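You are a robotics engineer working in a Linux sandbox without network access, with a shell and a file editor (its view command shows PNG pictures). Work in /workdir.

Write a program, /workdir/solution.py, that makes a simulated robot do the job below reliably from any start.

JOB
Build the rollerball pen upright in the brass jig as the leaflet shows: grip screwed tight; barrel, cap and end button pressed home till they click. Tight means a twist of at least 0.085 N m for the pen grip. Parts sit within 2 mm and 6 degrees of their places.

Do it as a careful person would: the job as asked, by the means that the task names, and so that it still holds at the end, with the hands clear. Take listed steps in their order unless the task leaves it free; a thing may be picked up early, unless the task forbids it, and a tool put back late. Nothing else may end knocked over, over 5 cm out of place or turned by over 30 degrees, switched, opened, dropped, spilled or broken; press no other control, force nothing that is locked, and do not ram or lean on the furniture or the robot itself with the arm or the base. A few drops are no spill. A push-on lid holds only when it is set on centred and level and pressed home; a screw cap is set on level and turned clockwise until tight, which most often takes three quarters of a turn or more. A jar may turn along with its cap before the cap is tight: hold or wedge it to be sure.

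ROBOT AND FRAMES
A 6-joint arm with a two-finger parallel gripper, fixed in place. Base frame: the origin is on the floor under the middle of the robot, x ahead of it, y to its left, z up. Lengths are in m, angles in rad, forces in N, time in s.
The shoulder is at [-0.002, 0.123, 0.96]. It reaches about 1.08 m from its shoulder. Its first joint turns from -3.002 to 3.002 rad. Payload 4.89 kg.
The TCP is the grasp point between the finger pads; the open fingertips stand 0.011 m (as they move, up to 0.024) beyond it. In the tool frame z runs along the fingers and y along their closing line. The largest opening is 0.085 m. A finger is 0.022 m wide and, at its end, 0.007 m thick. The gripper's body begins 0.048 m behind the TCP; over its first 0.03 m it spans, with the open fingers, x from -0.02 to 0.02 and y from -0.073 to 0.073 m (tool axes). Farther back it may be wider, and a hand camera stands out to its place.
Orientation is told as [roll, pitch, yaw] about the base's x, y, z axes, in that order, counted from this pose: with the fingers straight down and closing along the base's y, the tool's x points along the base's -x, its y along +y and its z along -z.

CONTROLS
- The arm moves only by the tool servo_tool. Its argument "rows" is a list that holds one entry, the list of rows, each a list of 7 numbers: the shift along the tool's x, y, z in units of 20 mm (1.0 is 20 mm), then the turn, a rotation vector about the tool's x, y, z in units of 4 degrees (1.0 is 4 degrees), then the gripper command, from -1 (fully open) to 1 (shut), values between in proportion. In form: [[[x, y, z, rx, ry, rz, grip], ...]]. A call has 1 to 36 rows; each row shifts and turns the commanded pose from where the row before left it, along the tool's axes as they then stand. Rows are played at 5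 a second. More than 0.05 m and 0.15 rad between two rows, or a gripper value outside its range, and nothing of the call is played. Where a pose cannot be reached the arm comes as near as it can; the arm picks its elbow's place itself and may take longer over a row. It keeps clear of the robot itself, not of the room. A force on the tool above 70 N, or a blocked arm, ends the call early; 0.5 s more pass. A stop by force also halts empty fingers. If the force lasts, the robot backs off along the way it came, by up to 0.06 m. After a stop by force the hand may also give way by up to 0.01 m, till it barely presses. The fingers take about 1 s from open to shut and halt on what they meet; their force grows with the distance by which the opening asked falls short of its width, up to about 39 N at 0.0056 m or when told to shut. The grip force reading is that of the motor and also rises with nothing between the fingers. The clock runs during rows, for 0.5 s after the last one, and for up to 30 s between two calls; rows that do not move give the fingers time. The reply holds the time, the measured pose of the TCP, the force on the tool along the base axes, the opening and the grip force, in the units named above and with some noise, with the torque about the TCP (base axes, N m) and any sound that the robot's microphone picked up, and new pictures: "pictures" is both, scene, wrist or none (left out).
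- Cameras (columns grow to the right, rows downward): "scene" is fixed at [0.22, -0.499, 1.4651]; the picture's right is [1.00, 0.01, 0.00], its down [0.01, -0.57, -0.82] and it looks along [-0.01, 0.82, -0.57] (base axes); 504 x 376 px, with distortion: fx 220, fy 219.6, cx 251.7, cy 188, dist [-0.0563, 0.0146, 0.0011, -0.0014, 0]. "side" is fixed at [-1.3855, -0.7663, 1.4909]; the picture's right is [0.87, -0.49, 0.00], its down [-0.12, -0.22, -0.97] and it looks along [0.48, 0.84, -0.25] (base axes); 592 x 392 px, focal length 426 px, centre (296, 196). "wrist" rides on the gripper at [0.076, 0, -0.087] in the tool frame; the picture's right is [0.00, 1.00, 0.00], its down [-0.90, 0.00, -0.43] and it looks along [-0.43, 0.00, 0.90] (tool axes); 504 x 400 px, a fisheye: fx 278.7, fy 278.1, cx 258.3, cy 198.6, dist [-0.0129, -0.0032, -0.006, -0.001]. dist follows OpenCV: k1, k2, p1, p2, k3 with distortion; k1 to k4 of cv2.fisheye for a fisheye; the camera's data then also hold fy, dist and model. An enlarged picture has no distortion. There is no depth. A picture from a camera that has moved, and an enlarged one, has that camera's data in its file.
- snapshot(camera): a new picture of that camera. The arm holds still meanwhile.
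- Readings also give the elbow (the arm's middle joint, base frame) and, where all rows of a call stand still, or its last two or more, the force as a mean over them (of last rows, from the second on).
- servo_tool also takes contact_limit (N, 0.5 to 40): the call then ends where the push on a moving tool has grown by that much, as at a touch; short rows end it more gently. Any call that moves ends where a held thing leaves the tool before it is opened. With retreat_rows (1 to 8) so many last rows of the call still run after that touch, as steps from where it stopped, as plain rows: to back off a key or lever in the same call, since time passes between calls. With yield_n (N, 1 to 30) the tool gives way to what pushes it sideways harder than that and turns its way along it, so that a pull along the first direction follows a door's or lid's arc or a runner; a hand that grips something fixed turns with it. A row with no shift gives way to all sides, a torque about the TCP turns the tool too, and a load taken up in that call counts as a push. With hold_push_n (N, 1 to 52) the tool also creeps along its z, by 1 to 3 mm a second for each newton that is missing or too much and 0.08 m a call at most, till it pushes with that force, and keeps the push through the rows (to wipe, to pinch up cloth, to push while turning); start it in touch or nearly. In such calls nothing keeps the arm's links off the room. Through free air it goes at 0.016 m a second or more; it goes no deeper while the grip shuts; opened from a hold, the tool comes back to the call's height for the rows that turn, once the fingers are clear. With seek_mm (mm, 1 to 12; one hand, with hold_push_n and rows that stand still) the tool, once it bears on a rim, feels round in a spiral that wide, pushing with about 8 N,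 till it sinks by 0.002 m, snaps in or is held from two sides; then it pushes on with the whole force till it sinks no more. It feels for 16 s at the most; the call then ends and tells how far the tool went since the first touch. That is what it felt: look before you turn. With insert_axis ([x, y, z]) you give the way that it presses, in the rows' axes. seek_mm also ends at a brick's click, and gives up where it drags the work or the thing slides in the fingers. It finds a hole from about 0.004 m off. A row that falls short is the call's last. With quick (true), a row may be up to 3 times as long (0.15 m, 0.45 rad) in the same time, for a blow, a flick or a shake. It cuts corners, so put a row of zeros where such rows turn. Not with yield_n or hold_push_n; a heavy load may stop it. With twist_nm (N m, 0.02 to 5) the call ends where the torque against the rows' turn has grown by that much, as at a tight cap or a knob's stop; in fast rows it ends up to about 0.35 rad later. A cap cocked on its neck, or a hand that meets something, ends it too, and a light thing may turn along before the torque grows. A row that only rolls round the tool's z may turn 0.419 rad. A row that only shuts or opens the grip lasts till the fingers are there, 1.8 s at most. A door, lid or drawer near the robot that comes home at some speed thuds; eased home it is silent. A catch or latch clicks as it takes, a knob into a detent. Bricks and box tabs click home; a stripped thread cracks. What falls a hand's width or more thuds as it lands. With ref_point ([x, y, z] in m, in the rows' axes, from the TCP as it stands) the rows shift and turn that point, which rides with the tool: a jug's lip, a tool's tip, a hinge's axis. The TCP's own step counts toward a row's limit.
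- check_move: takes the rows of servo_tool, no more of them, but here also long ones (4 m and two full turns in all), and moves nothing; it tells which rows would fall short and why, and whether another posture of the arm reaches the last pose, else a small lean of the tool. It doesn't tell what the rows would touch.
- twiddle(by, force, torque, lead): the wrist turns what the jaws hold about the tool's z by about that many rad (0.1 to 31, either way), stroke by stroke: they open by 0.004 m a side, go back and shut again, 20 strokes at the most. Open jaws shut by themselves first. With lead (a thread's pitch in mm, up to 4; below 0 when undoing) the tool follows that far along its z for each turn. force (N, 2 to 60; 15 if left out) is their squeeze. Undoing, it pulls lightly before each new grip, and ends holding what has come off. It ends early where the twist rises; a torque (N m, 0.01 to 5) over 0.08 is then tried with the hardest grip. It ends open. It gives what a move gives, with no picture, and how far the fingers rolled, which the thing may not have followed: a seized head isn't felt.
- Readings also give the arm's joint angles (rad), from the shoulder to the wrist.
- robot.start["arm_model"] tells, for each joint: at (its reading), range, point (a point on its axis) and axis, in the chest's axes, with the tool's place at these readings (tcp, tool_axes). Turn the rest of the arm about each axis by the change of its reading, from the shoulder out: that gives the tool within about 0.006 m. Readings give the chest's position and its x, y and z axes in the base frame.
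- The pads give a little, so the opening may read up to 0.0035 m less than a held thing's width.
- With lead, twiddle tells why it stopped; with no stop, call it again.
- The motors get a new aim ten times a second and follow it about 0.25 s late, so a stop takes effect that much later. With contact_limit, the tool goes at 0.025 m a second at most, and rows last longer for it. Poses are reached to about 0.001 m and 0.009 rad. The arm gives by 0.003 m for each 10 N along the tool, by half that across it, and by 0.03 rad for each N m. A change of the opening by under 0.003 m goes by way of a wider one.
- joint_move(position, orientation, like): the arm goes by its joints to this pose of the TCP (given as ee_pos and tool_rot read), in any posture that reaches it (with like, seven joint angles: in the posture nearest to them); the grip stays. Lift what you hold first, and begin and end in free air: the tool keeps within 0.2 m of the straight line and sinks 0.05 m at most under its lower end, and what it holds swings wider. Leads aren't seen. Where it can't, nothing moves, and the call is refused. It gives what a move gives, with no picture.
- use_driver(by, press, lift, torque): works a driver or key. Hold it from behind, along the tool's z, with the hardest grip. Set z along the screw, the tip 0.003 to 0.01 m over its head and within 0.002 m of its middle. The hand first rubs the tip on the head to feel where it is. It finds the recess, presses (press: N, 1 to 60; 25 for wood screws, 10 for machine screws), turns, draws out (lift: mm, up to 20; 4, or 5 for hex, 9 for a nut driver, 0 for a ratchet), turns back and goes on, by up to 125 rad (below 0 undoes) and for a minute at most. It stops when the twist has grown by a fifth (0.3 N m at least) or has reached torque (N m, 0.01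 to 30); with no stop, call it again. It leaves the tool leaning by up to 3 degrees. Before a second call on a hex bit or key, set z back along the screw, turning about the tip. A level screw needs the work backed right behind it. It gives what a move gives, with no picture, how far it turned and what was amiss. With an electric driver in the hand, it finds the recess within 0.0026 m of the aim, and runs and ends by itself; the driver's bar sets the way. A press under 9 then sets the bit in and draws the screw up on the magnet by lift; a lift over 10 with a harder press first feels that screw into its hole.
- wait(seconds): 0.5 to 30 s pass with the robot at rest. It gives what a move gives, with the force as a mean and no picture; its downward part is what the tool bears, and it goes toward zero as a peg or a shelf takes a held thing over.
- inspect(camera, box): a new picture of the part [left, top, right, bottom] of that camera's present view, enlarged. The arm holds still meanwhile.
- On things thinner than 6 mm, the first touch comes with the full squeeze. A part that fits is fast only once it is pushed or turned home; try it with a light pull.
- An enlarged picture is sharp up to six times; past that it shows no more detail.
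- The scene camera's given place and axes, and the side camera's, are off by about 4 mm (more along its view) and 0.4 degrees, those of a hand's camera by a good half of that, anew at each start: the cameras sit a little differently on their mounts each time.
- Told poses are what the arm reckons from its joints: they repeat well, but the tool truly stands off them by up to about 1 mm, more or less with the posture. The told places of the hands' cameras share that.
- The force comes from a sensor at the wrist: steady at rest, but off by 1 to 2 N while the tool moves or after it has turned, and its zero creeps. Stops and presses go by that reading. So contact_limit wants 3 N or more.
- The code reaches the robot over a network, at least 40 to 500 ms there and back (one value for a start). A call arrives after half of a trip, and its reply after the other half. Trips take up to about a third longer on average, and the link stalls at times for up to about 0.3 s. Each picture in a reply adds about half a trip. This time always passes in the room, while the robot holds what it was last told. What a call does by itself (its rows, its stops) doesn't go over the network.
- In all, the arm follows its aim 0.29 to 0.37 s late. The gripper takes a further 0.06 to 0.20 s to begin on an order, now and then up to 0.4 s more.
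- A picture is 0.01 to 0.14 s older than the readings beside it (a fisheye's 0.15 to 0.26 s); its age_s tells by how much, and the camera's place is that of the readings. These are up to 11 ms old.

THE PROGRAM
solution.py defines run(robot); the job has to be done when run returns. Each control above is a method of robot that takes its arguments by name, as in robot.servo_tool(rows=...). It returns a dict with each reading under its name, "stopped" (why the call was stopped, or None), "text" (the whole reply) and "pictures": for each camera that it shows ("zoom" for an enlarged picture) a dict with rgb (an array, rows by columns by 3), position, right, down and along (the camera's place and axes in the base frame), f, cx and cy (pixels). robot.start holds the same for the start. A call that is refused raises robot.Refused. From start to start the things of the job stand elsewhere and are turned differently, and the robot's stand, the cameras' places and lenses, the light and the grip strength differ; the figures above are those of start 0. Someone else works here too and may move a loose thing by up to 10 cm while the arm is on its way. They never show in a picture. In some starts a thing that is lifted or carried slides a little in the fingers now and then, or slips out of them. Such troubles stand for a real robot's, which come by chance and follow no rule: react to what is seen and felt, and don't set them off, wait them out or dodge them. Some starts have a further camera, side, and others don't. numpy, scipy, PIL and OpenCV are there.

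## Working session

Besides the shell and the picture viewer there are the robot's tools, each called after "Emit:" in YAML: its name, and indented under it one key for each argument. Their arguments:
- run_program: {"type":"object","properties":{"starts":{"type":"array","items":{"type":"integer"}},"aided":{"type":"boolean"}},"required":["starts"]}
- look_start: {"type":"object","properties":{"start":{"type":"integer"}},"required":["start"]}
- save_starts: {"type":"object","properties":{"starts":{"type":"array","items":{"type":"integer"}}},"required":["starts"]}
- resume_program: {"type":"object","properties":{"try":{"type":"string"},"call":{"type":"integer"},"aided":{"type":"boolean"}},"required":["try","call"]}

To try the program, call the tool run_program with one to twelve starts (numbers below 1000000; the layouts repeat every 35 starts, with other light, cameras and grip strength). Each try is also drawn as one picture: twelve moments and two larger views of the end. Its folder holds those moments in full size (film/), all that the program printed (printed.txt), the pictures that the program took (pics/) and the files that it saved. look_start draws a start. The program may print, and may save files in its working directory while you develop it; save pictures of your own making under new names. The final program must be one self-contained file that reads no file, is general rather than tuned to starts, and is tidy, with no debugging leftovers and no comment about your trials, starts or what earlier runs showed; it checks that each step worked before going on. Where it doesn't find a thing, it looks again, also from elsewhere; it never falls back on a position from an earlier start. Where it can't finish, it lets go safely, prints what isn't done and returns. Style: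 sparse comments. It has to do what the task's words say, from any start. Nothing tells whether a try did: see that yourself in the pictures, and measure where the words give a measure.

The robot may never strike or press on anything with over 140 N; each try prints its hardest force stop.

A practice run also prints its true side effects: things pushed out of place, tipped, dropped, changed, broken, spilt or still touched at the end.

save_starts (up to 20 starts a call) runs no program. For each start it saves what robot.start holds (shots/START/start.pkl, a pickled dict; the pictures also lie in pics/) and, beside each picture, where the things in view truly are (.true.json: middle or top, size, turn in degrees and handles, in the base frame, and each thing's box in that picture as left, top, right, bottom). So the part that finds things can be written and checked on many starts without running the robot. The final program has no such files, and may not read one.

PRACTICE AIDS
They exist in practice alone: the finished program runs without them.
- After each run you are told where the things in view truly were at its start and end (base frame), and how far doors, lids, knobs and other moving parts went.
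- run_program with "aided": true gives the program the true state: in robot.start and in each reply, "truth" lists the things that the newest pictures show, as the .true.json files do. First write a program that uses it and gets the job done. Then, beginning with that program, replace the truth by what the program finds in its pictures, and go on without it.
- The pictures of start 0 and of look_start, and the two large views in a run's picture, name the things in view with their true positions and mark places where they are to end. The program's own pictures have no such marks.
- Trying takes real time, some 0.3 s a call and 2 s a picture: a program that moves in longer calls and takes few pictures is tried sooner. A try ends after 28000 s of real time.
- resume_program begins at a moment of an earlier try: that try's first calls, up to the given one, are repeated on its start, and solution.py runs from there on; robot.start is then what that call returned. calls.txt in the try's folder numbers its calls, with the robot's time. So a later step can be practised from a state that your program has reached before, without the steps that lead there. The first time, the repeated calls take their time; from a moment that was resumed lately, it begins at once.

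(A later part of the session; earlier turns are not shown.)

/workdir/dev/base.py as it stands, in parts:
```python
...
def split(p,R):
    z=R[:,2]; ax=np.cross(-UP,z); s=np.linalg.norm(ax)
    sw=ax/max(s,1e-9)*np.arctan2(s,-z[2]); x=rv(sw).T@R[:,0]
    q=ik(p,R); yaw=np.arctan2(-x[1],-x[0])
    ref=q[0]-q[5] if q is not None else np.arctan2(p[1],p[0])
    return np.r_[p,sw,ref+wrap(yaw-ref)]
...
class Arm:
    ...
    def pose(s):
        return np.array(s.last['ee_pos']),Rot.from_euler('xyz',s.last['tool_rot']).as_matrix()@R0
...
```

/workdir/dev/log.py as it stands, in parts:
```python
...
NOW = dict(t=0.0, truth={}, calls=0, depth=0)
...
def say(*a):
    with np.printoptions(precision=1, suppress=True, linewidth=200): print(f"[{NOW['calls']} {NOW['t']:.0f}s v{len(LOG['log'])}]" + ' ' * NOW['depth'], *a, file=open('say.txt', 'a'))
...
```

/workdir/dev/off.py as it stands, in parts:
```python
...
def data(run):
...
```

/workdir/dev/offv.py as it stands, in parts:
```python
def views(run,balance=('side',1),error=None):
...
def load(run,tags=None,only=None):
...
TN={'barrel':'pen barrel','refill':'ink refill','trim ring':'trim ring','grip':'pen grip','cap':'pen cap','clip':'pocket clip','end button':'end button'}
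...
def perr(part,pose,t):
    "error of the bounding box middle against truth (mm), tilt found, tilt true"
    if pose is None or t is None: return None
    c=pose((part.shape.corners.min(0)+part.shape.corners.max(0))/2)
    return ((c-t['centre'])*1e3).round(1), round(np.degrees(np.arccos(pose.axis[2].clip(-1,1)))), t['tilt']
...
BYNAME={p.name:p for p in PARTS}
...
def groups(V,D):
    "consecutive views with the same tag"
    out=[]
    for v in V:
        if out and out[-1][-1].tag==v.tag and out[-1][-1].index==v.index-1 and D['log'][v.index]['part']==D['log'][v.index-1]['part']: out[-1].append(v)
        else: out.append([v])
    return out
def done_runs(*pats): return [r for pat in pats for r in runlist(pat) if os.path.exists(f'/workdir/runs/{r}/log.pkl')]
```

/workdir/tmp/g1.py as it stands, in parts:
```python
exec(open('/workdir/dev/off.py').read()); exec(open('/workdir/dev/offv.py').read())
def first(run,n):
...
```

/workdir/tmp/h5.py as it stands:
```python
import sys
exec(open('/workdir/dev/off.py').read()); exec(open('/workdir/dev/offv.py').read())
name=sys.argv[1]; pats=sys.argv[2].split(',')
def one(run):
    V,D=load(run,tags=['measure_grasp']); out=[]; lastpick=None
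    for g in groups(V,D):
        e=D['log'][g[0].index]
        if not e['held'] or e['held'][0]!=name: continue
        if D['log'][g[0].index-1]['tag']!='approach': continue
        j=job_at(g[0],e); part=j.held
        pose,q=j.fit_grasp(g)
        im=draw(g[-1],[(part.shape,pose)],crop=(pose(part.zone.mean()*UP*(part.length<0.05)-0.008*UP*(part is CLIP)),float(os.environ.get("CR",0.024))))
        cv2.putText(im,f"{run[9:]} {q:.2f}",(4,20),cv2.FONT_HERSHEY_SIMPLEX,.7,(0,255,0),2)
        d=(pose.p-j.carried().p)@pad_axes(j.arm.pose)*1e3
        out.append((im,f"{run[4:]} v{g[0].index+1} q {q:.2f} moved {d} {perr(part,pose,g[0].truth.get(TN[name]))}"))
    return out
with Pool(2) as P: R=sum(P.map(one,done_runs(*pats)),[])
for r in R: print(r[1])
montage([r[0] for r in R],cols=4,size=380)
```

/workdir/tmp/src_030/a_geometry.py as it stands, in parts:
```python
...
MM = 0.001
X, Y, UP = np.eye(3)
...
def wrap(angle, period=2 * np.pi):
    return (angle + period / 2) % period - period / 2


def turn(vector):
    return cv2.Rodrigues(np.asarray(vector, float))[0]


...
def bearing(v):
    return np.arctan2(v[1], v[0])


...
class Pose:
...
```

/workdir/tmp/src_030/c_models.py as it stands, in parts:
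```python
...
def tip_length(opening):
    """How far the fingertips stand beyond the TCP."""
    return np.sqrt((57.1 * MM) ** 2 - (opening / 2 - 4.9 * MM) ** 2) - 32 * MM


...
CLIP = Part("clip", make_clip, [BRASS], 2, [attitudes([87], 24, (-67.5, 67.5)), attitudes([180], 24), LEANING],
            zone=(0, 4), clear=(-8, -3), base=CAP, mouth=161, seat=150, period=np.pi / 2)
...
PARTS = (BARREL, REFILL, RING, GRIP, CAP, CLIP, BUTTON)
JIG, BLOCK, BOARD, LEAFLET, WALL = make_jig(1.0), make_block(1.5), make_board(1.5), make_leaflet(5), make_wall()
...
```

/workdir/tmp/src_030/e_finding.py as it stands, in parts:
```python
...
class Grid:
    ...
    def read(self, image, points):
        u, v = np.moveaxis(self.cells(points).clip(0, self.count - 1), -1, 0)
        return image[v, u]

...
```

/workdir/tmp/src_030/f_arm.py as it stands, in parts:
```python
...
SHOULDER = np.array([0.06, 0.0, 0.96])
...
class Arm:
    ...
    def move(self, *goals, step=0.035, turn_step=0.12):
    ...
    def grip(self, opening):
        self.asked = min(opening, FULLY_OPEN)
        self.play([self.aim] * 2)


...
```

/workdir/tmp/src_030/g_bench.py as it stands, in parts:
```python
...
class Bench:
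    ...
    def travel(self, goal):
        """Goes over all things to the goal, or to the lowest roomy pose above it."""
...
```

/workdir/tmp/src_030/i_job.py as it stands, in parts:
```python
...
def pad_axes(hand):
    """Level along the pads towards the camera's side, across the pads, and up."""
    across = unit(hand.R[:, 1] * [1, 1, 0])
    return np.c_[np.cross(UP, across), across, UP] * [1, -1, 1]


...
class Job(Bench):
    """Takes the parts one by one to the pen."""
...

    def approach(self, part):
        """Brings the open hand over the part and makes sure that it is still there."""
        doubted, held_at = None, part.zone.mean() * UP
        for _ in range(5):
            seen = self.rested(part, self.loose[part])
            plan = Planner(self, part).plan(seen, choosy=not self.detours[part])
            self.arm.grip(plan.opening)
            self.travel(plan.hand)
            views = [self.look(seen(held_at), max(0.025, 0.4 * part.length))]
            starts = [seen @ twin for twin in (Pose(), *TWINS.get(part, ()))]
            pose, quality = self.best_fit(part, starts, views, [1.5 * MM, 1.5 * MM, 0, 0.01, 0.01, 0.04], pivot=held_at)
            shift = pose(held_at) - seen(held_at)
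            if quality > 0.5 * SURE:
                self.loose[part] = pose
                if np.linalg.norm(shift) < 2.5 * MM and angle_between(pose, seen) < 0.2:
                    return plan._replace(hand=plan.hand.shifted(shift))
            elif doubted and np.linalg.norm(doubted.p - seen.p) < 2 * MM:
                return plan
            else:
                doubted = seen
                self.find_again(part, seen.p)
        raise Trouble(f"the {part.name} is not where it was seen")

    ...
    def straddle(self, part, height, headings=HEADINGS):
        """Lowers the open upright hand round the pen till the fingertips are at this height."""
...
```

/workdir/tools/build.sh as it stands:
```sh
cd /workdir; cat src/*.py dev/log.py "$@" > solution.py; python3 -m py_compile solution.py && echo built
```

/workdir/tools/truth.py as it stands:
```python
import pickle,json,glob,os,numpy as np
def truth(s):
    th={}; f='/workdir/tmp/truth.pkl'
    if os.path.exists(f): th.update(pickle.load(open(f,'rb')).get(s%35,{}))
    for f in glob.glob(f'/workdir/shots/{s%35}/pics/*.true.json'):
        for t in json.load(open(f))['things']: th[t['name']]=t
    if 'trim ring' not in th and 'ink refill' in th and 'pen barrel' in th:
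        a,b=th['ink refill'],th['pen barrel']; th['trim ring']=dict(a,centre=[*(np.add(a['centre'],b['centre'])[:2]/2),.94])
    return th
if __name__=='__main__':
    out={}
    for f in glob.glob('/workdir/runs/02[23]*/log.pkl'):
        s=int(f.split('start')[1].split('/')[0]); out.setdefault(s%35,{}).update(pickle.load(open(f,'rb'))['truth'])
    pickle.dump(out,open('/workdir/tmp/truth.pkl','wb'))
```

```bash
cd /workdir && cat runs/031*/say.txt
```

```text
open [-0.06, 0.04, -0.03] [-139.0, 104.0]
shut [-0.15, 0.08, -0.01] 0.0136
-3 hand -2.4 tz 0.1 [-141.0, 101.0]  None
-3 hand -5.4 tz 0.11 [-141.0, 98.0]  None
-3 hand -8.5 tz 0.13 [-141.0, 96.0]  None
-3 hand -11.4 tz 0.1 [-141.0, 94.0]  None
3 hand -8.8 tz -0.04 [-139.0, 97.0]  None
3 hand -6.1 tz -0.03 [-136.0, 99.0]  None
3 hand -2.7 tz -0.01 [-133.0, 103.0]  None
3 hand 0.1 tz -0.01 [-131.0, 105.0]  None
3 hand 3.3 tz -0.03 [-130.0, 107.0]  None
3 hand 6.0 tz -0.02 [-130.0, 108.0]  None
3 hand 9.1 tz -0.03 [-130.0, 108.0]  None
3 hand 12.0 tz -0.04 [-129.0, 110.0]  None
3 hand 15.0 tz -0.04 [-129.0, 112.0]  None
-3 hand 12.4 tz 0.08 [-132.0, 110.0]  None
-3 hand 9.3 tz 0.1 [-135.0, 107.0]  None
-3 hand 6.4 tz 0.08 [-137.0, 104.0]  None
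-3 hand 3.4 tz 0.13 [-140.0, 101.0]  None
-3 hand 0.3 tz 0.12 [-140.0, 100.0]  None
-3 hand -2.6 tz 0.12 [-141.0, 98.0]  None
-3 hand -5.5 tz 0.12 [-141.0, 97.0]  None
-3 hand -8.5 tz 0.13 [-141.0, 95.0]  None
-3 hand -11.4 tz 0.13 [-141.0, 94.0]  None
-3 hand -14.5 tz 0.13 [-141.0, 93.0]  None
-5 hand -19.7 tz 0.12 [-141.0, 92.0]  None
-5 hand -24.7 tz 0.11 [-141.0, 92.0]  None
-5 hand -29.9 tz 0.11 [-141.0, 91.0]  None
-5 hand -34.5 tz 0.12 [-141.0, 91.0]  None
-5 hand -39.5 tz 0.11 [-141.0, 90.0]  None
-5 hand -44.4 tz 0.14 [-141.0, 90.0]  None
-5 hand -49.5 tz 0.11 [-141.0, 89.0]  None
-5 hand -54.6 tz 0.11 [-141.0, 89.0]  None
-5 hand -59.7 tz 0.13 [-141.0, 89.0]  None
-5 hand -64.5 tz 0.12 [-141.0, 88.0]  None
-5 hand -69.6 tz 0.13 [-141.0, 88.0]  None
-5 hand -74.6 tz 0.13 [-141.0, 87.0]  None
```

```bash
cd /workdir && cat > dev/r32.py <<'E'
def run(robot):
    log = open('say.txt', 'w')
    def yaws():
        T = {t['name']: t for t in robot.snapshot(camera='wrist')['truth']}
        return [T[n]['yaw'] if n in T else None for n in ('pen barrel', 'pen grip')], T['pen grip']['foot_top_z']
    print(yaws(), file=log)
    for i, tq in enumerate([0.03, 0.05, 0.07, 0.085, 0.1, 0.12, 0.12, 0.12, 0.14, 0.14, 0.17, 0.17, 0.2, 0.2, 0.25, 0.3, 0.4]):
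        r = robot.twiddle(by=8.0 if i < 6 else 2.0, lead=1.0 if i < 3 else 0.01, torque=tq)
        print(tq, 'rolled', r.get('fingers rolled'), 't', r['t'], yaws(), r['stopped'], r['text'].partition('heard:')[2][:30], file=log, flush=True)
        if i in (0, 5, 16): print('    ', r['text'].replace('\n', ' | ')[:700], file=log)
E
cat src/*.py dev/r32.py > solution.py
```

```text
(no output)
```

Emit:
resume_program:
  try: "030_start167"
  call: 191
  aided: true

```text
start 167: the program ran to its end; ended at 695 s after 35 calls; force stops 0; side effects: none; picture: runs/032_start167/film.png
truly, at the start (base frame, m): ink refill middle [0.621, 0.464, 0.967], turned -133.0 degrees; trim ring middle [0.662, 0.508, 0.94], turned -133.0 degrees; pocket clip middle [0.446, 0.174, 0.926], turned -113.0 degrees; pen barrel middle [0.703, 0.551, 0.955], turned -133.0 degrees; pen grip middle [0.466, 0.144, 0.915], turned 65.0 degrees; pen cap middle [0.728, 0.392, 0.909], turned 118.0 degrees; end button middle [0.421, 0.276, 0.925], turned -83.0 degrees; peg board middle [0.463, 0.245, 0.934], turned -131.0 degrees
truly, at the end (base frame, m): ink refill middle [0.661, 0.322, 0.977], turned -149.0 degrees; trim ring middle [0.661, 0.323, 1.002], turned -147.0 degrees; pocket clip middle [0.446, 0.174, 0.926], turned -113.0 degrees; pen barrel middle [0.661, 0.322, 0.961], turned -141.0 degrees; pen grip middle [0.661, 0.322, 1.019], turned 84.0 degrees; pen cap middle [0.728, 0.392, 0.909], turned 118.0 degrees; end button middle [0.421, 0.276, 0.925], turned -83.0 degrees; leaflet middle [0.767, 0.203, 1.033], turned -136.0 degrees; pen parts block middle [0.662, 0.508, 0.922], turned -133.0 degrees; peg board middle [0.463, 0.245, 0.934],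 turned -131.0 degrees; top drawer middle [0.654, 0.336, 0.779], slid to 0.0 (shut 0.0, open 0.475); second drawer middle [0.654, 0.336, 0.635], slid to 0.0 (shut 0.0, open 0.475)
truly, parts that move: top drawer slides from 0 (shut) to 475 (open) mm: 0 at the start, 0 to 0 on the way, 0 at the end; second drawer slides from 0 (shut) to 475 (open) mm: 0 at the start, 0 to 0 on the way, 0 at the end
```

```bash
cd /workdir && cat runs/032*/say.txt
```

```text
([-135.0, 167.0], [1.005, 1.035])
0.03 rolled 6.667 t 472.6 ([-137.0, 142.0], [1.004, 1.034]) the twist at the wrist rose to the torque asked for 
     t: 472.6 | ee_pos: [0.6616, 0.3221, 1.0319] | tool_rot: [0.004, 0.007, 0.412] | contact_force: [0.5, -0.2, -0.4] | mean force: [0.45, -0.28, -0.24] | torque: [0.02, 0.05, -0.02] | grip_width: 0.0217 | grip_force: 0.1 | joint angles: [0.293, 0.45, 0.0, 1.295, 1.737, 1.569, -0.119] | elbow: [0.235, 0.06, 1.3429] | chest position: [-0.0001, -0.0001, 0.9599] | chest axes: [[1.0, 0.0, 0.0], [0.0, 1.0, 0.0], [0.0, 0.0, 1.0]] | fingers rolled: 6.667 | strokes: 5 | stopped: the twist at the wrist rose to the torque asked for
0.05 rolled 0.017 t 485.1 ([-137.0, 137.0], [1.004, 1.034]) the twist at the wrist rose to the torque asked for 
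0.07 rolled 0.017 t 496.8 ([-137.0, 131.0], [1.004, 1.034]) the twist at the wrist rose to the torque asked for 
0.085 rolled 0.017 t 508.9 ([-140.0, 126.0], [1.004, 1.034]) the twist at the wrist rose to the torque asked for 
0.1 rolled 0.017 t 521.4 ([-138.0, 116.0], [1.004, 1.034]) the twist at the wrist rose to the torque asked for 
0.12 rolled 0.0 t 534.0 ([-138.0, 107.0], [1.004, 1.034]) the twist at the wrist rose to the torque asked for 
     t: 534.0 | ee_pos: [0.6616, 0.322, 1.0323] | tool_rot: [-0.001, 0.007, -0.12] | contact_force: [0.2, 0.3, 0.8] | mean force: [0.29, 0.21, 0.74] | torque: [-0.03, 0.04, 0.01] | grip_width: 0.0217 | grip_force: 0.1 | joint angles: [0.293, 0.449, 0.0, 1.297, 1.74, 1.567, 0.412] | elbow: [0.234, 0.06, 1.343] | chest position: [-0.0001, -0.0001, 0.9599] | chest axes: [[1.0, 0.0, 0.0], [0.0, 1.0, 0.0], [0.0, 0.0, 1.0]] | fingers rolled: 0.0 | strokes: 2 | stopped: the twist at the wrist rose to the torque asked for
0.12 rolled 0.017 t 545.8 ([-138.0, 99.0], [1.004, 1.034]) the twist at the wrist rose to the torque asked for 
0.12 rolled 0.0 t 557.9 ([-138.0, 96.0], [1.004, 1.034]) the twist at the wrist rose to the torque asked for 
0.14 rolled 0.0 t 569.8 ([-139.0, 95.0], [1.004, 1.034]) the twist at the wrist rose to the torque asked for 
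0.14 rolled 0.017 t 581.6 ([-138.0, 96.0], [1.004, 1.034]) the twist at the wrist rose to the torque asked for 
0.17 rolled 0.017 t 593.8 ([-138.0, 96.0], [1.004, 1.034]) the twist at the wrist rose to the torque asked for 
0.17 rolled 0.017 t 606.3 ([-138.0, 96.0], [1.004, 1.034]) the twist at the wrist rose to the torque asked for 
0.2 rolled 0.209 t 620.3 ([-139.0, 94.0], [1.004, 1.034]) the twist at the wrist rose to the torque asked for 
0.2 rolled 0.017 t 632.4 ([-139.0, 93.0], [1.004, 1.034]) the twist at the wrist rose to the torque asked for 
0.25 rolled 0.471 t 646.8 ([-140.0, 91.0], [1.004, 1.034]) the twist at the wrist rose to the torque asked for 
0.3 rolled 2.007 t 671.6 ([-141.0, 86.0], [1.004, 1.034]) None 
0.4 rolled 2.007 t 694.8 ([-141.0, 84.0], [1.004, 1.034]) None 
     t: 694.8 | ee_pos: [0.6609, 0.3215, 1.0322] | tool_rot: [0.0, 0.007, -1.728] | contact_force: [-0.5, 2.7, 3.5] | mean force: [-0.43, 2.84, 3.31] | torque: [-0.32, -0.02, 0.0] | grip_width: 0.0217 | grip_force: 0.1 | joint angles: [0.291, 0.442, 0.0, 1.311, 1.756, 1.566, 2.019] | elbow: [0.2322, 0.0589, 1.344] | chest position: [-0.0001, -0.0001, 0.9599] | chest axes: [[1.0, 0.0, 0.0], [0.0, 1.0, 0.0], [0.0, 0.0, 1.0]] | fingers rolled: 2.007 | strokes: 3
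```

```bash
cd /workdir
cat > dev/state.py <<'E'

def job_from(robot, run, call):
    "a Job in the state logged with the last view up to this call"
    job = Job(robot)
    with open(f'/workdir/runs/{run}/views.pkl', 'rb') as f:
        while f.peek(1):
            e = pickle.load(f)
            if e['call'] > call: break
            s = e
    th = {n: Pose(*p) for n, p in s['things'].items()}; by = {p.name: p for p in PARTS}
    job.jig = th['jig']; job.fixtures = {JIG: th['jig'], LEAFLET: th['leaflet'], WALL: th['leaflet'], BOARD: th['board'], BLOCK: th['block']}
    job.built = {by[n]: th[n] for n in s['built']}; job.loose = {p: th[p.name] for p in PARTS if p.name in th and p not in job.built}
    job.eye.error, job.eye.gain = s['error'], s['gain']; job.arm.asked = job.arm.opening
    return job
E
cat > dev/r33.py <<'E'
def _run(robot):
    j = job_from(robot, '030_start167', 283); arm = j.arm
    def yaws():
        T = {t['name']: t for t in robot.snapshot(camera='wrist')['truth']}; T = NOW['truth']
        return [T[n]['yaw'] if n in T else None for n in ('pen barrel', 'pen grip', 'pen cap', 'pocket clip')], T['pocket clip']['tilt'], T['pocket clip']['foot_top_z']
    say(yaws())
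    for h, by in ((0.3, -25), (1.2, -25), (2.0, -25), (2.8, -25), (-0.6, -25), (-2, -25), (0.3, 25), (1.2, 25), (2, 25)):
        yaw = np.radians(yaws()[0][3]); ahead = bearing(j.jig.p - SHOULDER)
        j.straddle(CLIP, CLIP.seat + h * MM, [ahead + wrap(yaw - ahead, np.pi)])
        tip = (arm.pose.p[2] - tip_length(CLIP.girth) - j.jig.p[2] - CLIP.seat) * 1e3; t0 = NOW['last']['torque'][2]
        arm.grip(0.0); w = arm.opening * 1e3; f = NOW['last']['contact_force']; t1 = NOW['last']['torque'][2]; y1 = yaws()
        arm.move(Pose(arm.aim.p, turn(UP * np.radians(by)) @ arm.aim.R), turn_step=0.08); t2 = NOW['last']['torque'][2]; w2 = arm.opening * 1e3
        arm.grip(CLIP.girth + 10 * MM); j.travel(arm.aim)
        say(f'EXP h {h} tip {tip:.1f} by {by} w {w:.1f} {w2:.1f} F {f} tz {t0} {t1} {t2}', y1, yaws())
E
bash tools/build.sh dev/state.py dev/r33.py
```

```text
built
```

Emit:
resume_program:
  try: "030_start167"
  call: 283
  aided: true

```text
start 167: the program ran to its end; ended at 663 s after 1 calls; force stops 0; side effects: none; picture: runs/033_start167/film.png
truly, at the start (base frame, m): ink refill middle [0.621, 0.464, 0.967], turned -133.0 degrees; trim ring middle [0.662, 0.508, 0.94], turned -133.0 degrees; pocket clip middle [0.446, 0.174, 0.926], turned -113.0 degrees; pen barrel middle [0.703, 0.551, 0.955], turned -133.0 degrees; pen grip middle [0.466, 0.144, 0.915], turned 65.0 degrees; pen cap middle [0.728, 0.392, 0.909], turned 118.0 degrees; end button middle [0.421, 0.276, 0.925], turned -83.0 degrees; peg board middle [0.463, 0.245, 0.934], turned -131.0 degrees
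truly, at the end (base frame, m): trim ring middle [0.661, 0.323, 1.002], turned -143.0 degrees; pocket clip middle [0.661, 0.323, 1.035], turned 56.0 degrees; pen barrel middle [0.661, 0.322, 0.961], turned -139.0 degrees; pen cap middle [0.661, 0.322, 1.033], turned 45.0 degrees; end button middle [0.421, 0.276, 0.925], turned -83.0 degrees; leaflet middle [0.767, 0.203, 1.033], turned -136.0 degrees; peg board middle [0.463, 0.245, 0.934], turned -131.0 degrees; pen parts block middle [0.662, 0.508, 0.922], turned -133.0 degrees; top drawer middle [0.654, 0.336, 0.779], slid to 0.0 (shut 0.0, open 0.475)
truly, parts that move: top drawer slides from 0 (shut) to 475 (open) mm: 0 at the start, 0 to 0 on the way, 0 at the end; second drawer slides from 0 (shut) to 475 (open) mm: 0 at the start, 0 to 0 on the way, 0 at the end; third drawer slides from 0 (shut) to 475 (open) mm: 0 at the start, 0 to 0 on the way, 0 at the end
k); NOW['calls'] += 1; NOW['t'] = r.get('t', NOW['t']); note_truth(r)
                                                                    ~~~~~~~~~~^^^
  File "solution.py", line 1809, in note_truth
    h = NOW['job'].held
        ^^^^^^^^^^^^^^^
AttributeError: 'Job' object has no attribute 'held'
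```

```bash
cd /workdir && cut -c1-230 runs/033*/say.txt | sed 's/^\[[^]]*\] *//'
```

```text
Traceback (most recent call last):
  File "solution.py", line 1882, in run
    try: _run(Spy(robot))
         ~~~~^^^^^^^^^^^^
  File "solution.py", line 1907, in _run
    j = job_from(robot, '030_start167', 283); arm = j.arm
  File "solution.py", line 1895, in job_from
    job = Job(robot)
  File "solution.py", line 1877, in __init__
    def __init__(self, robot): NOW['job'] = self; _init(self, robot)
                                                  ~~~~~^^^^^^^^^^^^^
  File "solution.py", line 1482, in __init__
    super().__init__(robot)
    ~~~~~~~~~~~~~~~~^^^^^^^
  File "solution.py", line 1021, in __init__
    picture = robot.start["pictures"].get("wrist") or robot.snapshot(camera="wrist")["pictures"]["wrist"]
                                                      ~~~~~~~~~~~~~~^^^^^^^^^^^^^^^^
  File "solution.py", line 1817, in call
    r = f(**k); NOW['calls'] += 1; NOW['t'] = r.get('t', NOW['t']); note_truth(r)
                                                                    ~~~~~~~~~~^^^
  File "solution.py", line 1809, in note_truth
    h = NOW['job'].held
        ^^^^^^^^^^^^^^^
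AttributeError: 'Job' object has no attribute 'held'

end cpu 0
```

```bash
cd /workdir && sed -i "/h = NOW\['job'\].held/d" dev/log.py && bash tools/build.sh dev/state.py dev/r33.py
```

```text
built
```

Emit:
resume_program:
  try: "030_start167"
  call: 283
  aided: true

```text
start 167: the program ran to its end; ended at 811 s after 128 calls; force stops 0; side effects: none; picture: runs/034_start167/film.png
truly, at the start (base frame, m): ink refill middle [0.621, 0.464, 0.967], turned -133.0 degrees; trim ring middle [0.662, 0.508, 0.94], turned -133.0 degrees; pocket clip middle [0.446, 0.174, 0.926], turned -113.0 degrees; pen barrel middle [0.703, 0.551, 0.955], turned -133.0 degrees; pen grip middle [0.466, 0.144, 0.915], turned 65.0 degrees; pen cap middle [0.728, 0.392, 0.909], turned 118.0 degrees; end button middle [0.421, 0.276, 0.925], turned -83.0 degrees; peg board middle [0.463, 0.245, 0.934], turned -131.0 degrees
truly, at the end (base frame, m): trim ring middle [0.662, 0.323, 1.002], turned -142.0 degrees; pocket clip middle [0.663, 0.322, 1.035], turned 9.0 degrees; pen barrel middle [0.661, 0.322, 0.961], turned -138.0 degrees; pen cap middle [0.662, 0.322, 1.033], turned 21.0 degrees; end button middle [0.421, 0.276, 0.925], turned -83.0 degrees; leaflet middle [0.767, 0.203, 1.033], turned -136.0 degrees; pen parts block middle [0.662, 0.508, 0.922], turned -133.0 degrees; peg board middle [0.463, 0.245, 0.934], turned -131.0 degrees; top drawer middle [0.654, 0.336, 0.779], slid to 0.0 (shut 0.0, open 0.475)
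truly, parts that move: top drawer slides from 0 (shut) to 475 (open) mm: 0 at the start, 0 to 0 on the way, 0 at the end; second drawer slides from 0 (shut) to 475 (open) mm: 0 at the start, 0 to 0 on the way, 0 at the end
```

```bash
cd /workdir && cut -c1-230 runs/034*/say.txt | sed 's/^\[[^]]*\] *//'
```

```text
([-139.0, None, 45.0, 56.0], 0, [1.016, 1.054])
pen off [-0.   0.1]
EXP h 0.3 tip 0.5 by -25 w 17.5 17.5 F [0.1, 0.0, -0.1] tz 0.0 0.0 0.02 ([-139.0, None, 45.0, 58.0], 0, [1.016, 1.054]) ([-139.0, None, 45.0, 33.0], 0, [1.016, 1.054])
pen off [-0.2 -0.1]
EXP h 1.2 tip 1.9 by -25 w 4.9 4.9 F [-0.5, 0.4, 6.5] tz 0.0 -0.01 0.02 ([-138.0, None, 45.0, 34.0], 0, [1.016, 1.054]) ([-139.0, None, 33.0, 22.0], 0, [1.016, 1.054])
pen off [ 0.1 -0. ]
EXP h 2.0 tip 2.3 by -25 w 4.9 4.9 F [-0.4, -0.6, 3.9] tz 0.0 0.0 0.01 ([-139.0, None, 33.0, 22.0], 0, [1.016, 1.054]) ([-139.0, None, 20.0, 8.0], 0, [1.016, 1.054])
pen off [0.3 0.1]
EXP h 2.8 tip 3.0 by -25 w 4.9 4.9 F [-0.1, -0.6, 2.6] tz 0.02 -0.01 0.03 ([-139.0, None, 21.0, 8.0], 0, [1.016, 1.054]) ([-139.0, None, 8.0, -5.0], 0, [1.016, 1.054])
pen off [-0.1 -0.2]
EXP h -0.6 tip -1.4 by -25 w 17.5 17.5 F [0.0, -0.6, 0.5] tz 0.02 0.01 0.0 ([-139.0, None, 8.0, -5.0], 0, [1.016, 1.054]) ([-139.0, None, 8.0, -30.0], 0, [1.016, 1.054])
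pen off [ 0.4 -0.1]
EXP h -2 tip -1.1 by -25 w 17.5 17.5 F [-0.3, -0.2, 0.4] tz 0.0 0.0 0.01 ([-139.0, None, 8.0, -30.0], 0, [1.016, 1.054]) ([-139.0, None, 8.0, -55.0], 0, [1.016, 1.054])
pen off [0.3 0.5]
EXP h 0.3 tip -0.2 by 25 w 17.5 17.5 F [-0.4, -0.3, 0.7] tz 0.0 -0.01 0.0 ([-139.0, None, 8.0, -56.0], 0, [1.016, 1.054]) ([-139.0, None, 8.0, -31.0], 0, [1.016, 1.054])
pen off [0.5 0.7]
EXP h 1.2 tip 1.1 by 25 w 17.5 17.5 F [-0.4, 0.2, 1.1] tz 0.02 0.02 0.02 ([-139.0, None, 8.0, -29.0], 1, [1.016, 1.054]) ([-139.0, None, 8.0, -4.0], 0, [1.016, 1.054])
pen off [0.2 0.4]
EXP h 2 tip 1.9 by 25 w 4.9 4.9 F [0.0, 0.3, 3.6] tz 0.03 -0.01 -0.02 ([-139.0, None, 9.0, -3.0], 0, [1.016, 1.054]) ([-138.0, None, 21.0, 9.0], 0, [1.016, 1.054])
end cpu 2
```

```bash
cd /workdir && export OMP_NUM_THREADS=1 OPENBLAS_NUM_THREADS=1; python3 tmp/h5.py clip '030*'
```

```text
start144 v120 q 0.10 moved [-0.28 -1.18 -0.04] (array([ 9.9,  6.4, -3. ]), 1, 37)
start144 v140 q 0.21 moved [-3.17  1.02 -4.9 ] (array([ 0.6, -3.8, -3.5]), 4, 1)
start148 v73 q 0.14 moved [-1.24  0.58 -0.3 ] (array([ 0.8, -0.6,  1.3]), 1, 3)
start149 v70 q 0.17 moved [ 0.19 -0.01  0.  ] (array([-0.8,  1.5, -0.4]), 1, 1)
start152 v70 q 0.42 moved [ 0.93  1.49 -0.01] (array([-3. ,  0.3,  2. ]), 1, 9)
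start164 v71 q 0.18 moved [-0.21  2.22 -3.96] (array([-4.9,  0.2, -1.2]), 5, 8)
start164 v86 q 0.93 moved [ 0.05  0.08 -0.03] (array([-1. , -0.7,  0.6]), 1, 1)
start166 v73 q 0.44 moved [1.62 0.03 0.04] (array([-1.6,  2. ,  2. ]), 0, 4)
start166 v79 q 0.11 moved [-0.05  0.34 -0.22] (array([1. , 1. , 1.5]), 2, 4)
start167 v73 q 0.18 moved [ 0.22 -0.45 -0.22] (array([ 1.4, -0.4,  0.7]), 0, 2)
```

View /workdir/tmp/m.png

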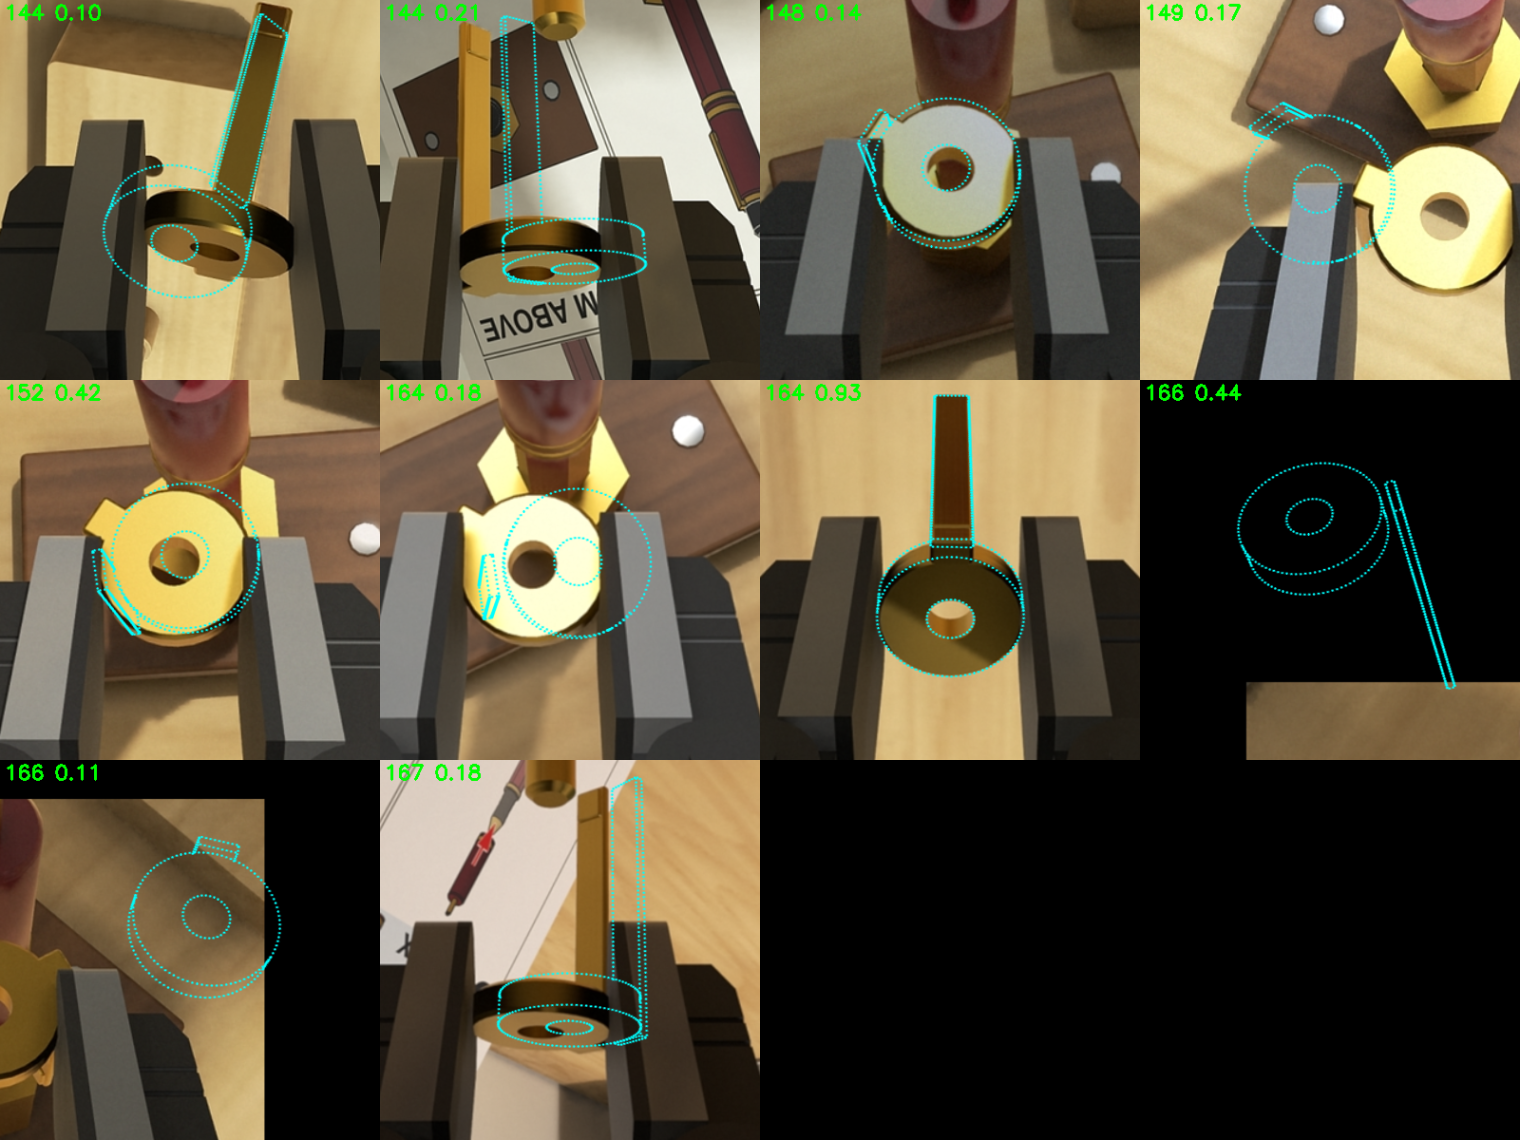

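```bash
cd /workdir && python3 - <<'E'
s=open('dev/offv.py').read()
s=s.replace("""D['log'][v.index]['part']==D['log'][v.index-1]['part']: out[-1].append(v)""","""D['log'][v.index]['part']==D['log'][v.index-1]['part'] and (v.tag!='measure_grasp' or np.allclose(v.hand.p,out[-1][-1].hand.p,atol=5e-4)): out[-1].append(v)""")
open('dev/offv.py','w').write(s)
E
export OMP_NUM_THREADS=1 OPENBLAS_NUM_THREADS=1; python3 tmp/h5.py clip '030*'
```

```text
start144 v120 q 0.28 moved [ 0.16 -0.68  1.61] (array([ 8.4,  6.9, -1.1]), 9, 37)
start144 v140 q 0.46 moved [ 0.65  0.95 -2.43] (array([ 0.2, -0.9, -1. ]), 1, 1)
start148 v73 q 0.17 moved [-0.73  1.03 -0.18] (array([ 0.2, -0.3,  1.5]), 2, 3)
start149 v70 q 0.67 moved [ 0.71 -0.15  0.12] (array([-2.3,  3.9,  0. ]), 10, 1)
start152 v70 q 0.87 moved [ 2.4   1.38 -8.73] (array([-3.3,  1.9, -6.8]), 4, 9)
start164 v71 q 0.25 moved [-0.49  1.4  -0.13] (array([-2.7,  1. ,  2.5]), 1, 8)
start164 v86 q 0.93 moved [ 0.05  0.08 -0.03] (array([-1. , -0.7,  0.6]), 1, 1)
start166 v73 q 0.70 moved [ 2.54 -0.09 -2.33] (array([-0.3,  2.6, -0.4]), 7, 4)
start166 v79 q 0.48 moved [-0.05 -0.3  -0.29] (array([0.7, 0.3, 1.4]), 1, 4)
start167 v73 q 0.46 moved [ 0.17 -0.49 -0.34] (array([ 1.3, -0.3,  0.6]), 1, 2)
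```

View /workdir/tmp/m.png

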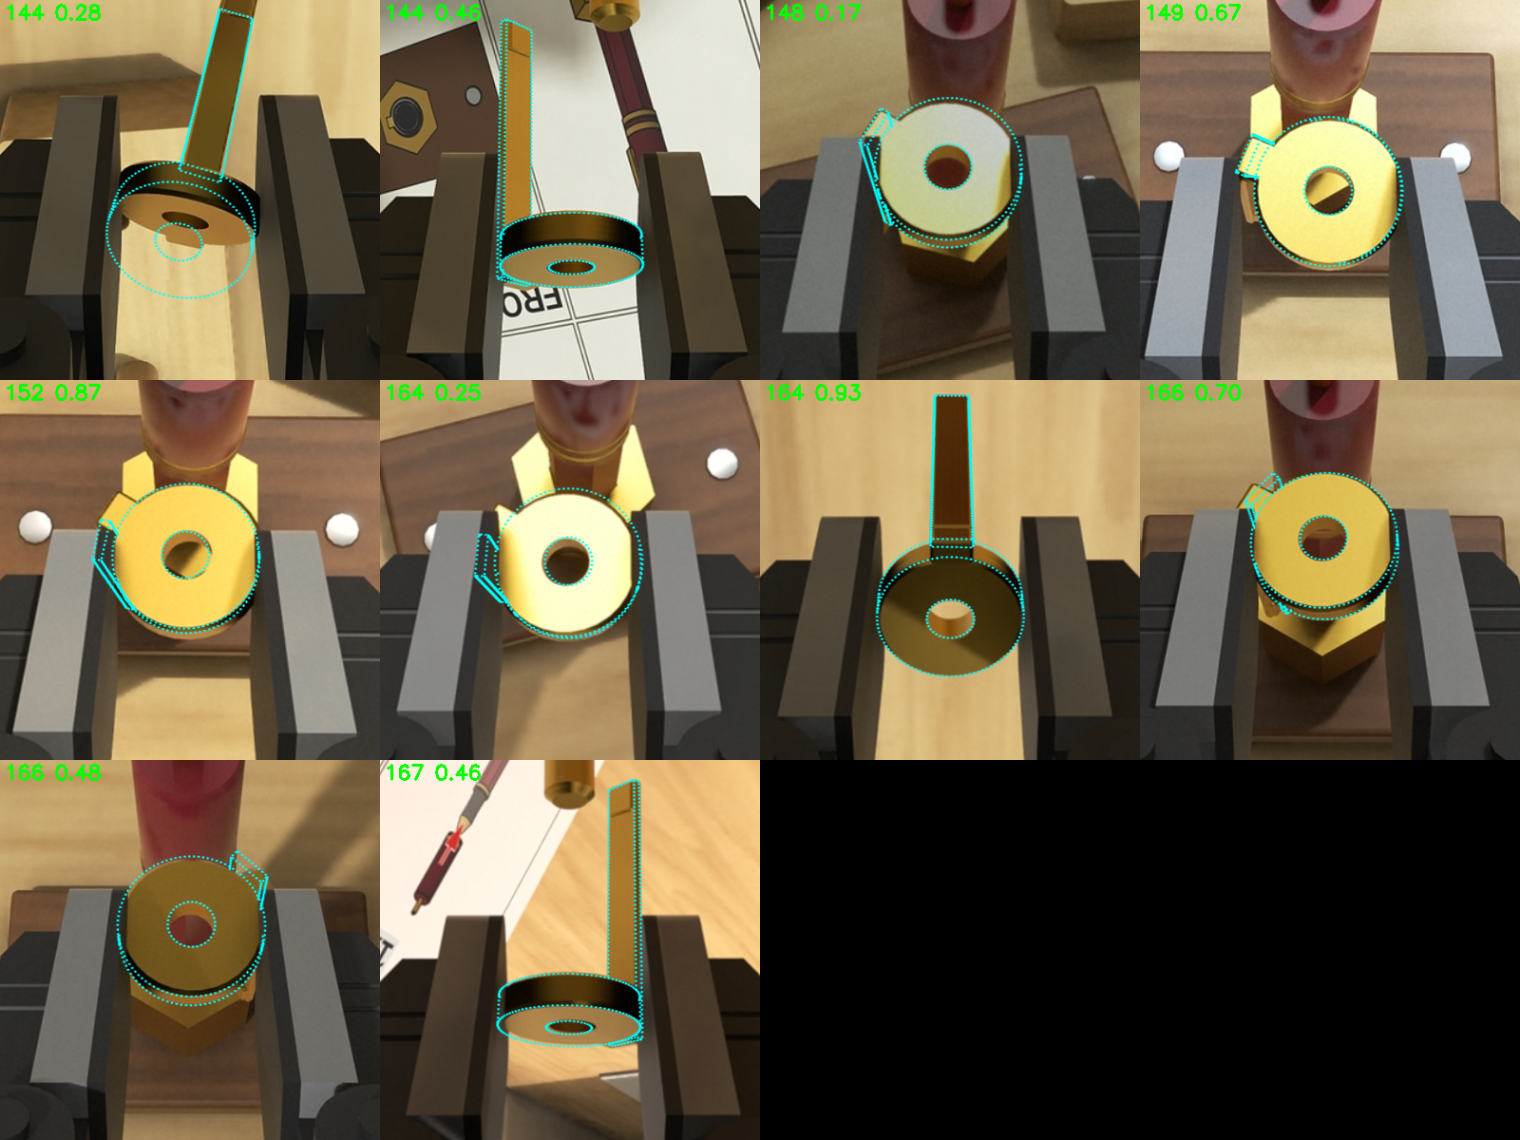

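```bash
cd /workdir && export OMP_NUM_THREADS=1 OPENBLAS_NUM_THREADS=1; cat > tmp/s5.py <<'E'
import sys
exec(open('/workdir/dev/off.py').read()); exec(open('/workdir/dev/offv.py').read())
for run in done_runs(*sys.argv[1].split(',')):
    D=data(run); out=[]
    if 'log' not in D or not D['log'] or D['log'][0] is None: continue
    for i,e in enumerate(D['log']):
        if e['tag']=='measure_grasp' and D['log'][i-1]['tag']=='approach' and e['truth']:
            part=BYNAME[e['held'][0]]; hand=Pose(e['p'],e['R']); pose=hand@Pose(*e['held'][1:]); t={t['name']:t for t in e['truth']}.get(TN[part.name])
            if not t: continue
            err,a,b=perr(part,pose,t); err=-err@pad_axes(hand)
            flag='*' if np.abs(err).max()>2.4 or abs(a-b)>1.5 else ''
            out.append(f"{flag}{part.name[-4:]}({err[0]:.0f},{err[1]:.0f},{err[2]:.0f}|{b})")
    print(run[4:].replace('start',''),*out)
E
python3 tmp/s5.py '027*,028*,030*'
```

```text
1 rrel(1,-0,-2|0) fill(1,0,2|0) ring(1,0,1|0) grip(-0,0,1|0) cap(1,1,2|0) *clip(-0,1,3|1) tton(1,-0,1|1)
22 rrel(-1,-0,0|0) fill(-0,0,2|0) ring(-0,-0,1|1) grip(0,0,1|0) cap(-0,0,1|0) *clip(-0,-1,1|2) tton(-1,-0,2|1)
24 rrel(-1,-1,1|1) fill(-1,-2,2|0)
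30 rrel(1,-0,2|1) fill(1,-0,1|0) ring(1,-0,1|0) grip(-1,-0,2|1) cap(1,0,2|0) clip(-0,1,2|1) tton(1,1,1|0)
32 rrel(1,-1,-1|1) fill(-0,0,-0|0)
7 rrel(1,-0,1|0) fill(1,-0,2|0) ring(1,-0,2|1) grip(1,-0,2|0) cap(1,0,1|0) clip(0,-1,-0|1) tton(1,-0,-0|1)
140 rrel(-0,-0,1|0) fill(1,0,1|0) ring(1,0,-0|0) grip(2,-0,-0|1) cap(1,1,1|0) clip(1,1,-0|0) tton(1,1,1|1)
142 rrel(0,1,0|1) fill(-1,-0,0|0) ring(-0,-0,1|0) grip(1,-0,0|0) cap(0,-0,0|0) *clip(0,0,3|1) tton(1,-0,1|1)
145 rrel(2,-1,1|1) fill(1,-1,2|0) ring(1,-0,1|0) grip(1,0,0|0) cap(0,-0,1|0) *clip(1,-3,1|9) clip(1,-1,0|1) tton(1,-0,2|1)
152 rrel(-1,1,0|0) fill(-0,1,1|0) ring(-0,1,2|1) grip(1,1,2|0) cap(-0,1,1|0) *clip(-4,-0,5|2) tton(1,1,-0|1)
154 rrel(0,-0,1|1) fill(2,-0,2|0) ring(2,0,1|1) grip(1,0,1|1) cap(1,1,2|0) clip(0,0,0|1) tton(2,0,1|0)
160 rrel(-1,-0,-1|1) fill(-1,-1,0|0) ring(-0,-1,1|1) grip(-0,-1,0|1) cap(-0,-1,1|0) *clip(-2,0,3|2) *tton(2,-0,0|2)
164 rrel(0,-0,-0|1)
172 rrel(-0,0,1|1) fill(-0,0,1|0) *ring(-1,-0,2|3) grip(-1,0,0|0) cap(0,1,1|1) *clip(2,-2,1|3) tton(-0,0,2|0)
144 rrel(0,-0,1|0) fill(-1,1,0|1) *fill(3,-0,-1|3) ring(-0,-0,2|1) grip(1,0,0|1) cap(-1,1,0|0) *clip(11,-4,3|37) clip(2,1,-2|1) tton(0,0,1|0)
146
148 rrel(0,-1,1|0) fill(-1,-0,0|0) ring(-1,-1,0|1) grip(0,-0,1|0) cap(0,-0,1|0) *clip(0,1,-2|3) tton(1,-0,1|0)
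149 rrel(-0,0,1|1) fill(-0,-0,1|0) ring(0,0,1|1) grip(-0,0,2|1) cap(-1,-0,0|0) clip(-1,0,0|1) tton(0,0,1|0)
152 rrel(0,0,1|0) fill(-1,1,1|0) ring(0,1,2|1) grip(-1,1,1|0) cap(-1,1,1|0) *clip(-1,-1,-2|9) tton(1,1,-0|0)
164 rrel(0,0,0|1) fill(0,1,0|0) ring(0,1,1|0) grip(-0,1,0|0) cap(0,-0,2|0) *clip(-2,-1,-3|8) clip(-1,0,-1|1) *tton(0,0,-1|2)
166 rrel(0,-0,1|0) fill(-0,1,0|1) ring(-1,1,0|0) grip(0,1,0|0) *cap(0,0,0|2) *clip(-0,-0,-2|4) *clip(0,-0,-2|4) tton(0,1,0|1)
167 rrel(1,0,1|1) fill(1,0,0|0) ring(0,-0,1|1) grip(0,0,0|0) *cap(-1,0,1|2) *clip(1,-1,-1|2) tton(1,-0,1|1)
```

```bash
cd /workdir && python3 - <<'E'
import glob,re,collections
R=collections.defaultdict(list)
for f in sorted(glob.glob('/workdir/runs/0[23][07890]_*/say.txt')):
    if f.split('/')[3][:3] not in('027','028','030'): continue
    L=open(f).read().split('\n'); part=None
    for i,l in enumerate(L):
        t=l.partition('] ')[2].strip()
        if t.startswith('=='): part=t[3:]
        if t=='feel_in True':
            n=[x for x in L[i+1:i+4] if 'descend' in x]
            if n:
                m=re.search(r'(met|free) foot \[(.*?)\]',n[0]); R[part].append(f"{float(m[2].split()[2]):.0f}{'' if m[1]=='met' else 'f'}")
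for p,v in R.items(): print(p,*v)
E
```

```text
barrel 13f 12f 12f 12f 12f 12f 12f 12f 12f 13f 12f 12f 33 13f 12f 12f 11f 12f 12f 12f 12f
refill 17 17f 106 17 107 17 18 16f 17 17 17 16 17 22 30 17 16 18 16 18 17
trim ring 100 100f 100 99f 100 101 100 100 100 100 101 100 101 101 100 101 100 100
grip 108 107 108 107 107 107 108 107 107 107 108 108 108 107 107 108 108 108
cap 104f 104f 103f 104f 103f 104f 104f 104f 104f 104f 105 104f 104f 104f 104f 103f 104 103f
clip 152 154 153 152 151 151 151 152 152 150 151 155 150 152 152 147f 151 152 152 151
end button 154f 155f 154f 155 154f 154f 154f 155 154f 155f 154 155f 154f 155f 155f 156f 154f 155f
```

```bash
cd /workdir && for r in 24 32; do sed -n '/== refill/,$p' runs/027_start$r/say.txt | head -14 | cut -c1-150 | sed 's/  */ /g'; echo; done; grep -A12 '== grip' runs/030_start144/say.txt | cut -c1-130 | sed 's/  */ /g' | tail -7;  grep -A16 '== barrel' runs/030_start144/say.txt | cut -c1-130 | sed 's/  */ /g' | tail -10
```

```text
[117 296s v44] == refill
[117 296s v44] plan direct 0.97 lean 0 -> 0 open 14.4
[120 303s v45] fit approach q 1.04 moved [ 0.4 0.4 -0. ] turn [ 0.2 0.1 -0. ] err [ 0.1 -2.1 -0.5] tilt 0/0
[123 311s v45] picked w 6.0 miss [-0.4 -0.2 -0.3]
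[127 316s v47] fit measure_grasp q 0.49 moved [ 5.3 0.8 -3.9] turn [-0. 1.4 -0. ] err [ 4.9 -0.9 -5.5] tilt 1/0
[128 316s v48] pen off [-0.9 0.1]
[134 329s v48] descend 1.6 3.5 free foot [ -1.2 0.5 114.5] F [0.2, 0.3, 0.1]
[137 336s v48] descend 9.0 3.5 met foot [ -0.8 0.6 105.9] F [0.2, -0.4, 0.0]
[137 336s v48] feel_in True
[138 337s v48] descend 92.7 4.5 met foot [ -1. 0.5 105.9] F [0.2, 0.1, 0.2]
[139 340s v48] * servo_tool heard: thud None [-0.4, -0.3, -0.4]
[145 351s v50] fit see_on_pen q 0.0 moved [-0.2 0.8 0.5] turn [-0.3 -0. -0. ] err [74.7 26.4 57.3] tilt 0/85
[149 363s v52] fit see_on_pen q 0.0 moved [-0.9 -0.2 2. ] turn [-0.1 -0.2 0. ] err [74. 25.4 58.8] tilt 0/85
[149 363s v52] on pen None yaw 119.9

[113 319s v44] == refill
[113 319s v44] plan direct 0.97 lean 0 -> 0 open 14.3
[116 327s v45] fit approach q 0.98 moved [-0.8 -0.2 -0. ] turn [-0. -0. 0.] err [ 0.5 -0.4 0.3] tilt 0/0
[122 341s v45] picked w 6.1 miss [ 0.7 -0. -0.7]
[126 346s v47] fit measure_grasp q 0.6 moved [ 3.1 1.3 -3.2] turn [ 0.3 -0.9 0. ] err [ 3. 1.2 -2.8] tilt 1/0
[127 346s v48] pen off [-0.6 -0.6]
[131 356s v48] descend 2.3 3.5 free foot [ -0.6 -0.5 113.9] F [0.0, 0.4, 0.3]
[132 360s v48] descend 8.9 3.5 met foot [ -0.8 -0.5 106.9] F [0.2, 0.0, 0.4]
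[132 360s v48] feel_in True
[133 362s v48] descend 93.8 4.5 met foot [ -0.9 -0.5 106.9] F [0.2, 0.1, 1.0]
[134 364s v48] * servo_tool heard: thud, thud None [0.0, -0.2, 0.0]
[140 376s v50] fit see_on_pen q 0.0 moved [-0. 0.2 0.1] turn [-0. -0. -0.] err [-55.2 6.6 74. ] tilt 0/90
[144 389s v52] fit see_on_pen q 0.0 moved [-0.4 0.7 1.3] turn [-0.3 -0.1 -0. ] err [-55.6 7.1 75.2] tilt 0/90
[144 389s v52] on pen None yaw 149.8

[300 696s v95] fit fit_grasp q 0.69 moved [-0.2 0. 0.2] turn [ 0.3 -0.1 0. ] err [-0.8 1.3 0.8] tilt 1/1
[301 696s v96] pen off [0. 0.]
[306 708s v96] descend 31.9 3.5 free foot [ 0.6 0.4 116.6] F [0.7, 0.5, -0.3]
[308 713s v96] descend 9.4 3.5 met foot [ -0.2 -0.2 110.5] F [0.5, -0.2, 0.4]
[311 718s v96] descend 6.4 3.5 met foot [ 0.3 0.3 110.5] F [0.1, -0.1, 0.7]
[314 724s v96] descend 6.0 3.5 met foot [ -0.8 0.1 109.8] F [0.2, 0.6, 0.4]
[317 729s v96] descend 5.7 3.5 met foot [ -0.4 0.4 110.2] F [-0.8, -0.3, 0.4]
[93 231s v42] pen off [-0.2 -0.2]
[97 242s v42] descend 7.9 3.5 free foot [-0.1 0.1 47.7] F [0.8, 0.8, -0.2]
[98 245s v42] descend 8.7 3.5 met foot [ 0.5 0.1 41.4] F [1.4, -0.2, 1.1]
[102 252s v42] descend 4.8 3.5 met foot [ 0.7 0. 41.5] F [1.0, -0.5, 1.1]
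[107 261s v42] descend 4.9 3.5 met foot [ 0.4 -0.1 41.9] F [1.4, 0.0, 0.5]
[112 270s v42] descend 5.3 3.5 met foot [ 0.8 -0.3 38.9] F [1.6, -0.5, 0.6]
[112 270s v42] feel_in True
[113 275s v42] * servo_tool heard: snap None [0.6, 1.0, 17.1]
[113 275s v42] descend 35.0 22 free foot [ 1.2 0.1 12.1] F [0.6, 1.0, 17.1]
[121 289s v44] fit see_on_pen q 0.76 moved [-0.4 -0.2 0.8] turn [ 0.2 -0.2 0.2] err [-1.1 1.4 -0.1] tilt 0/0
```

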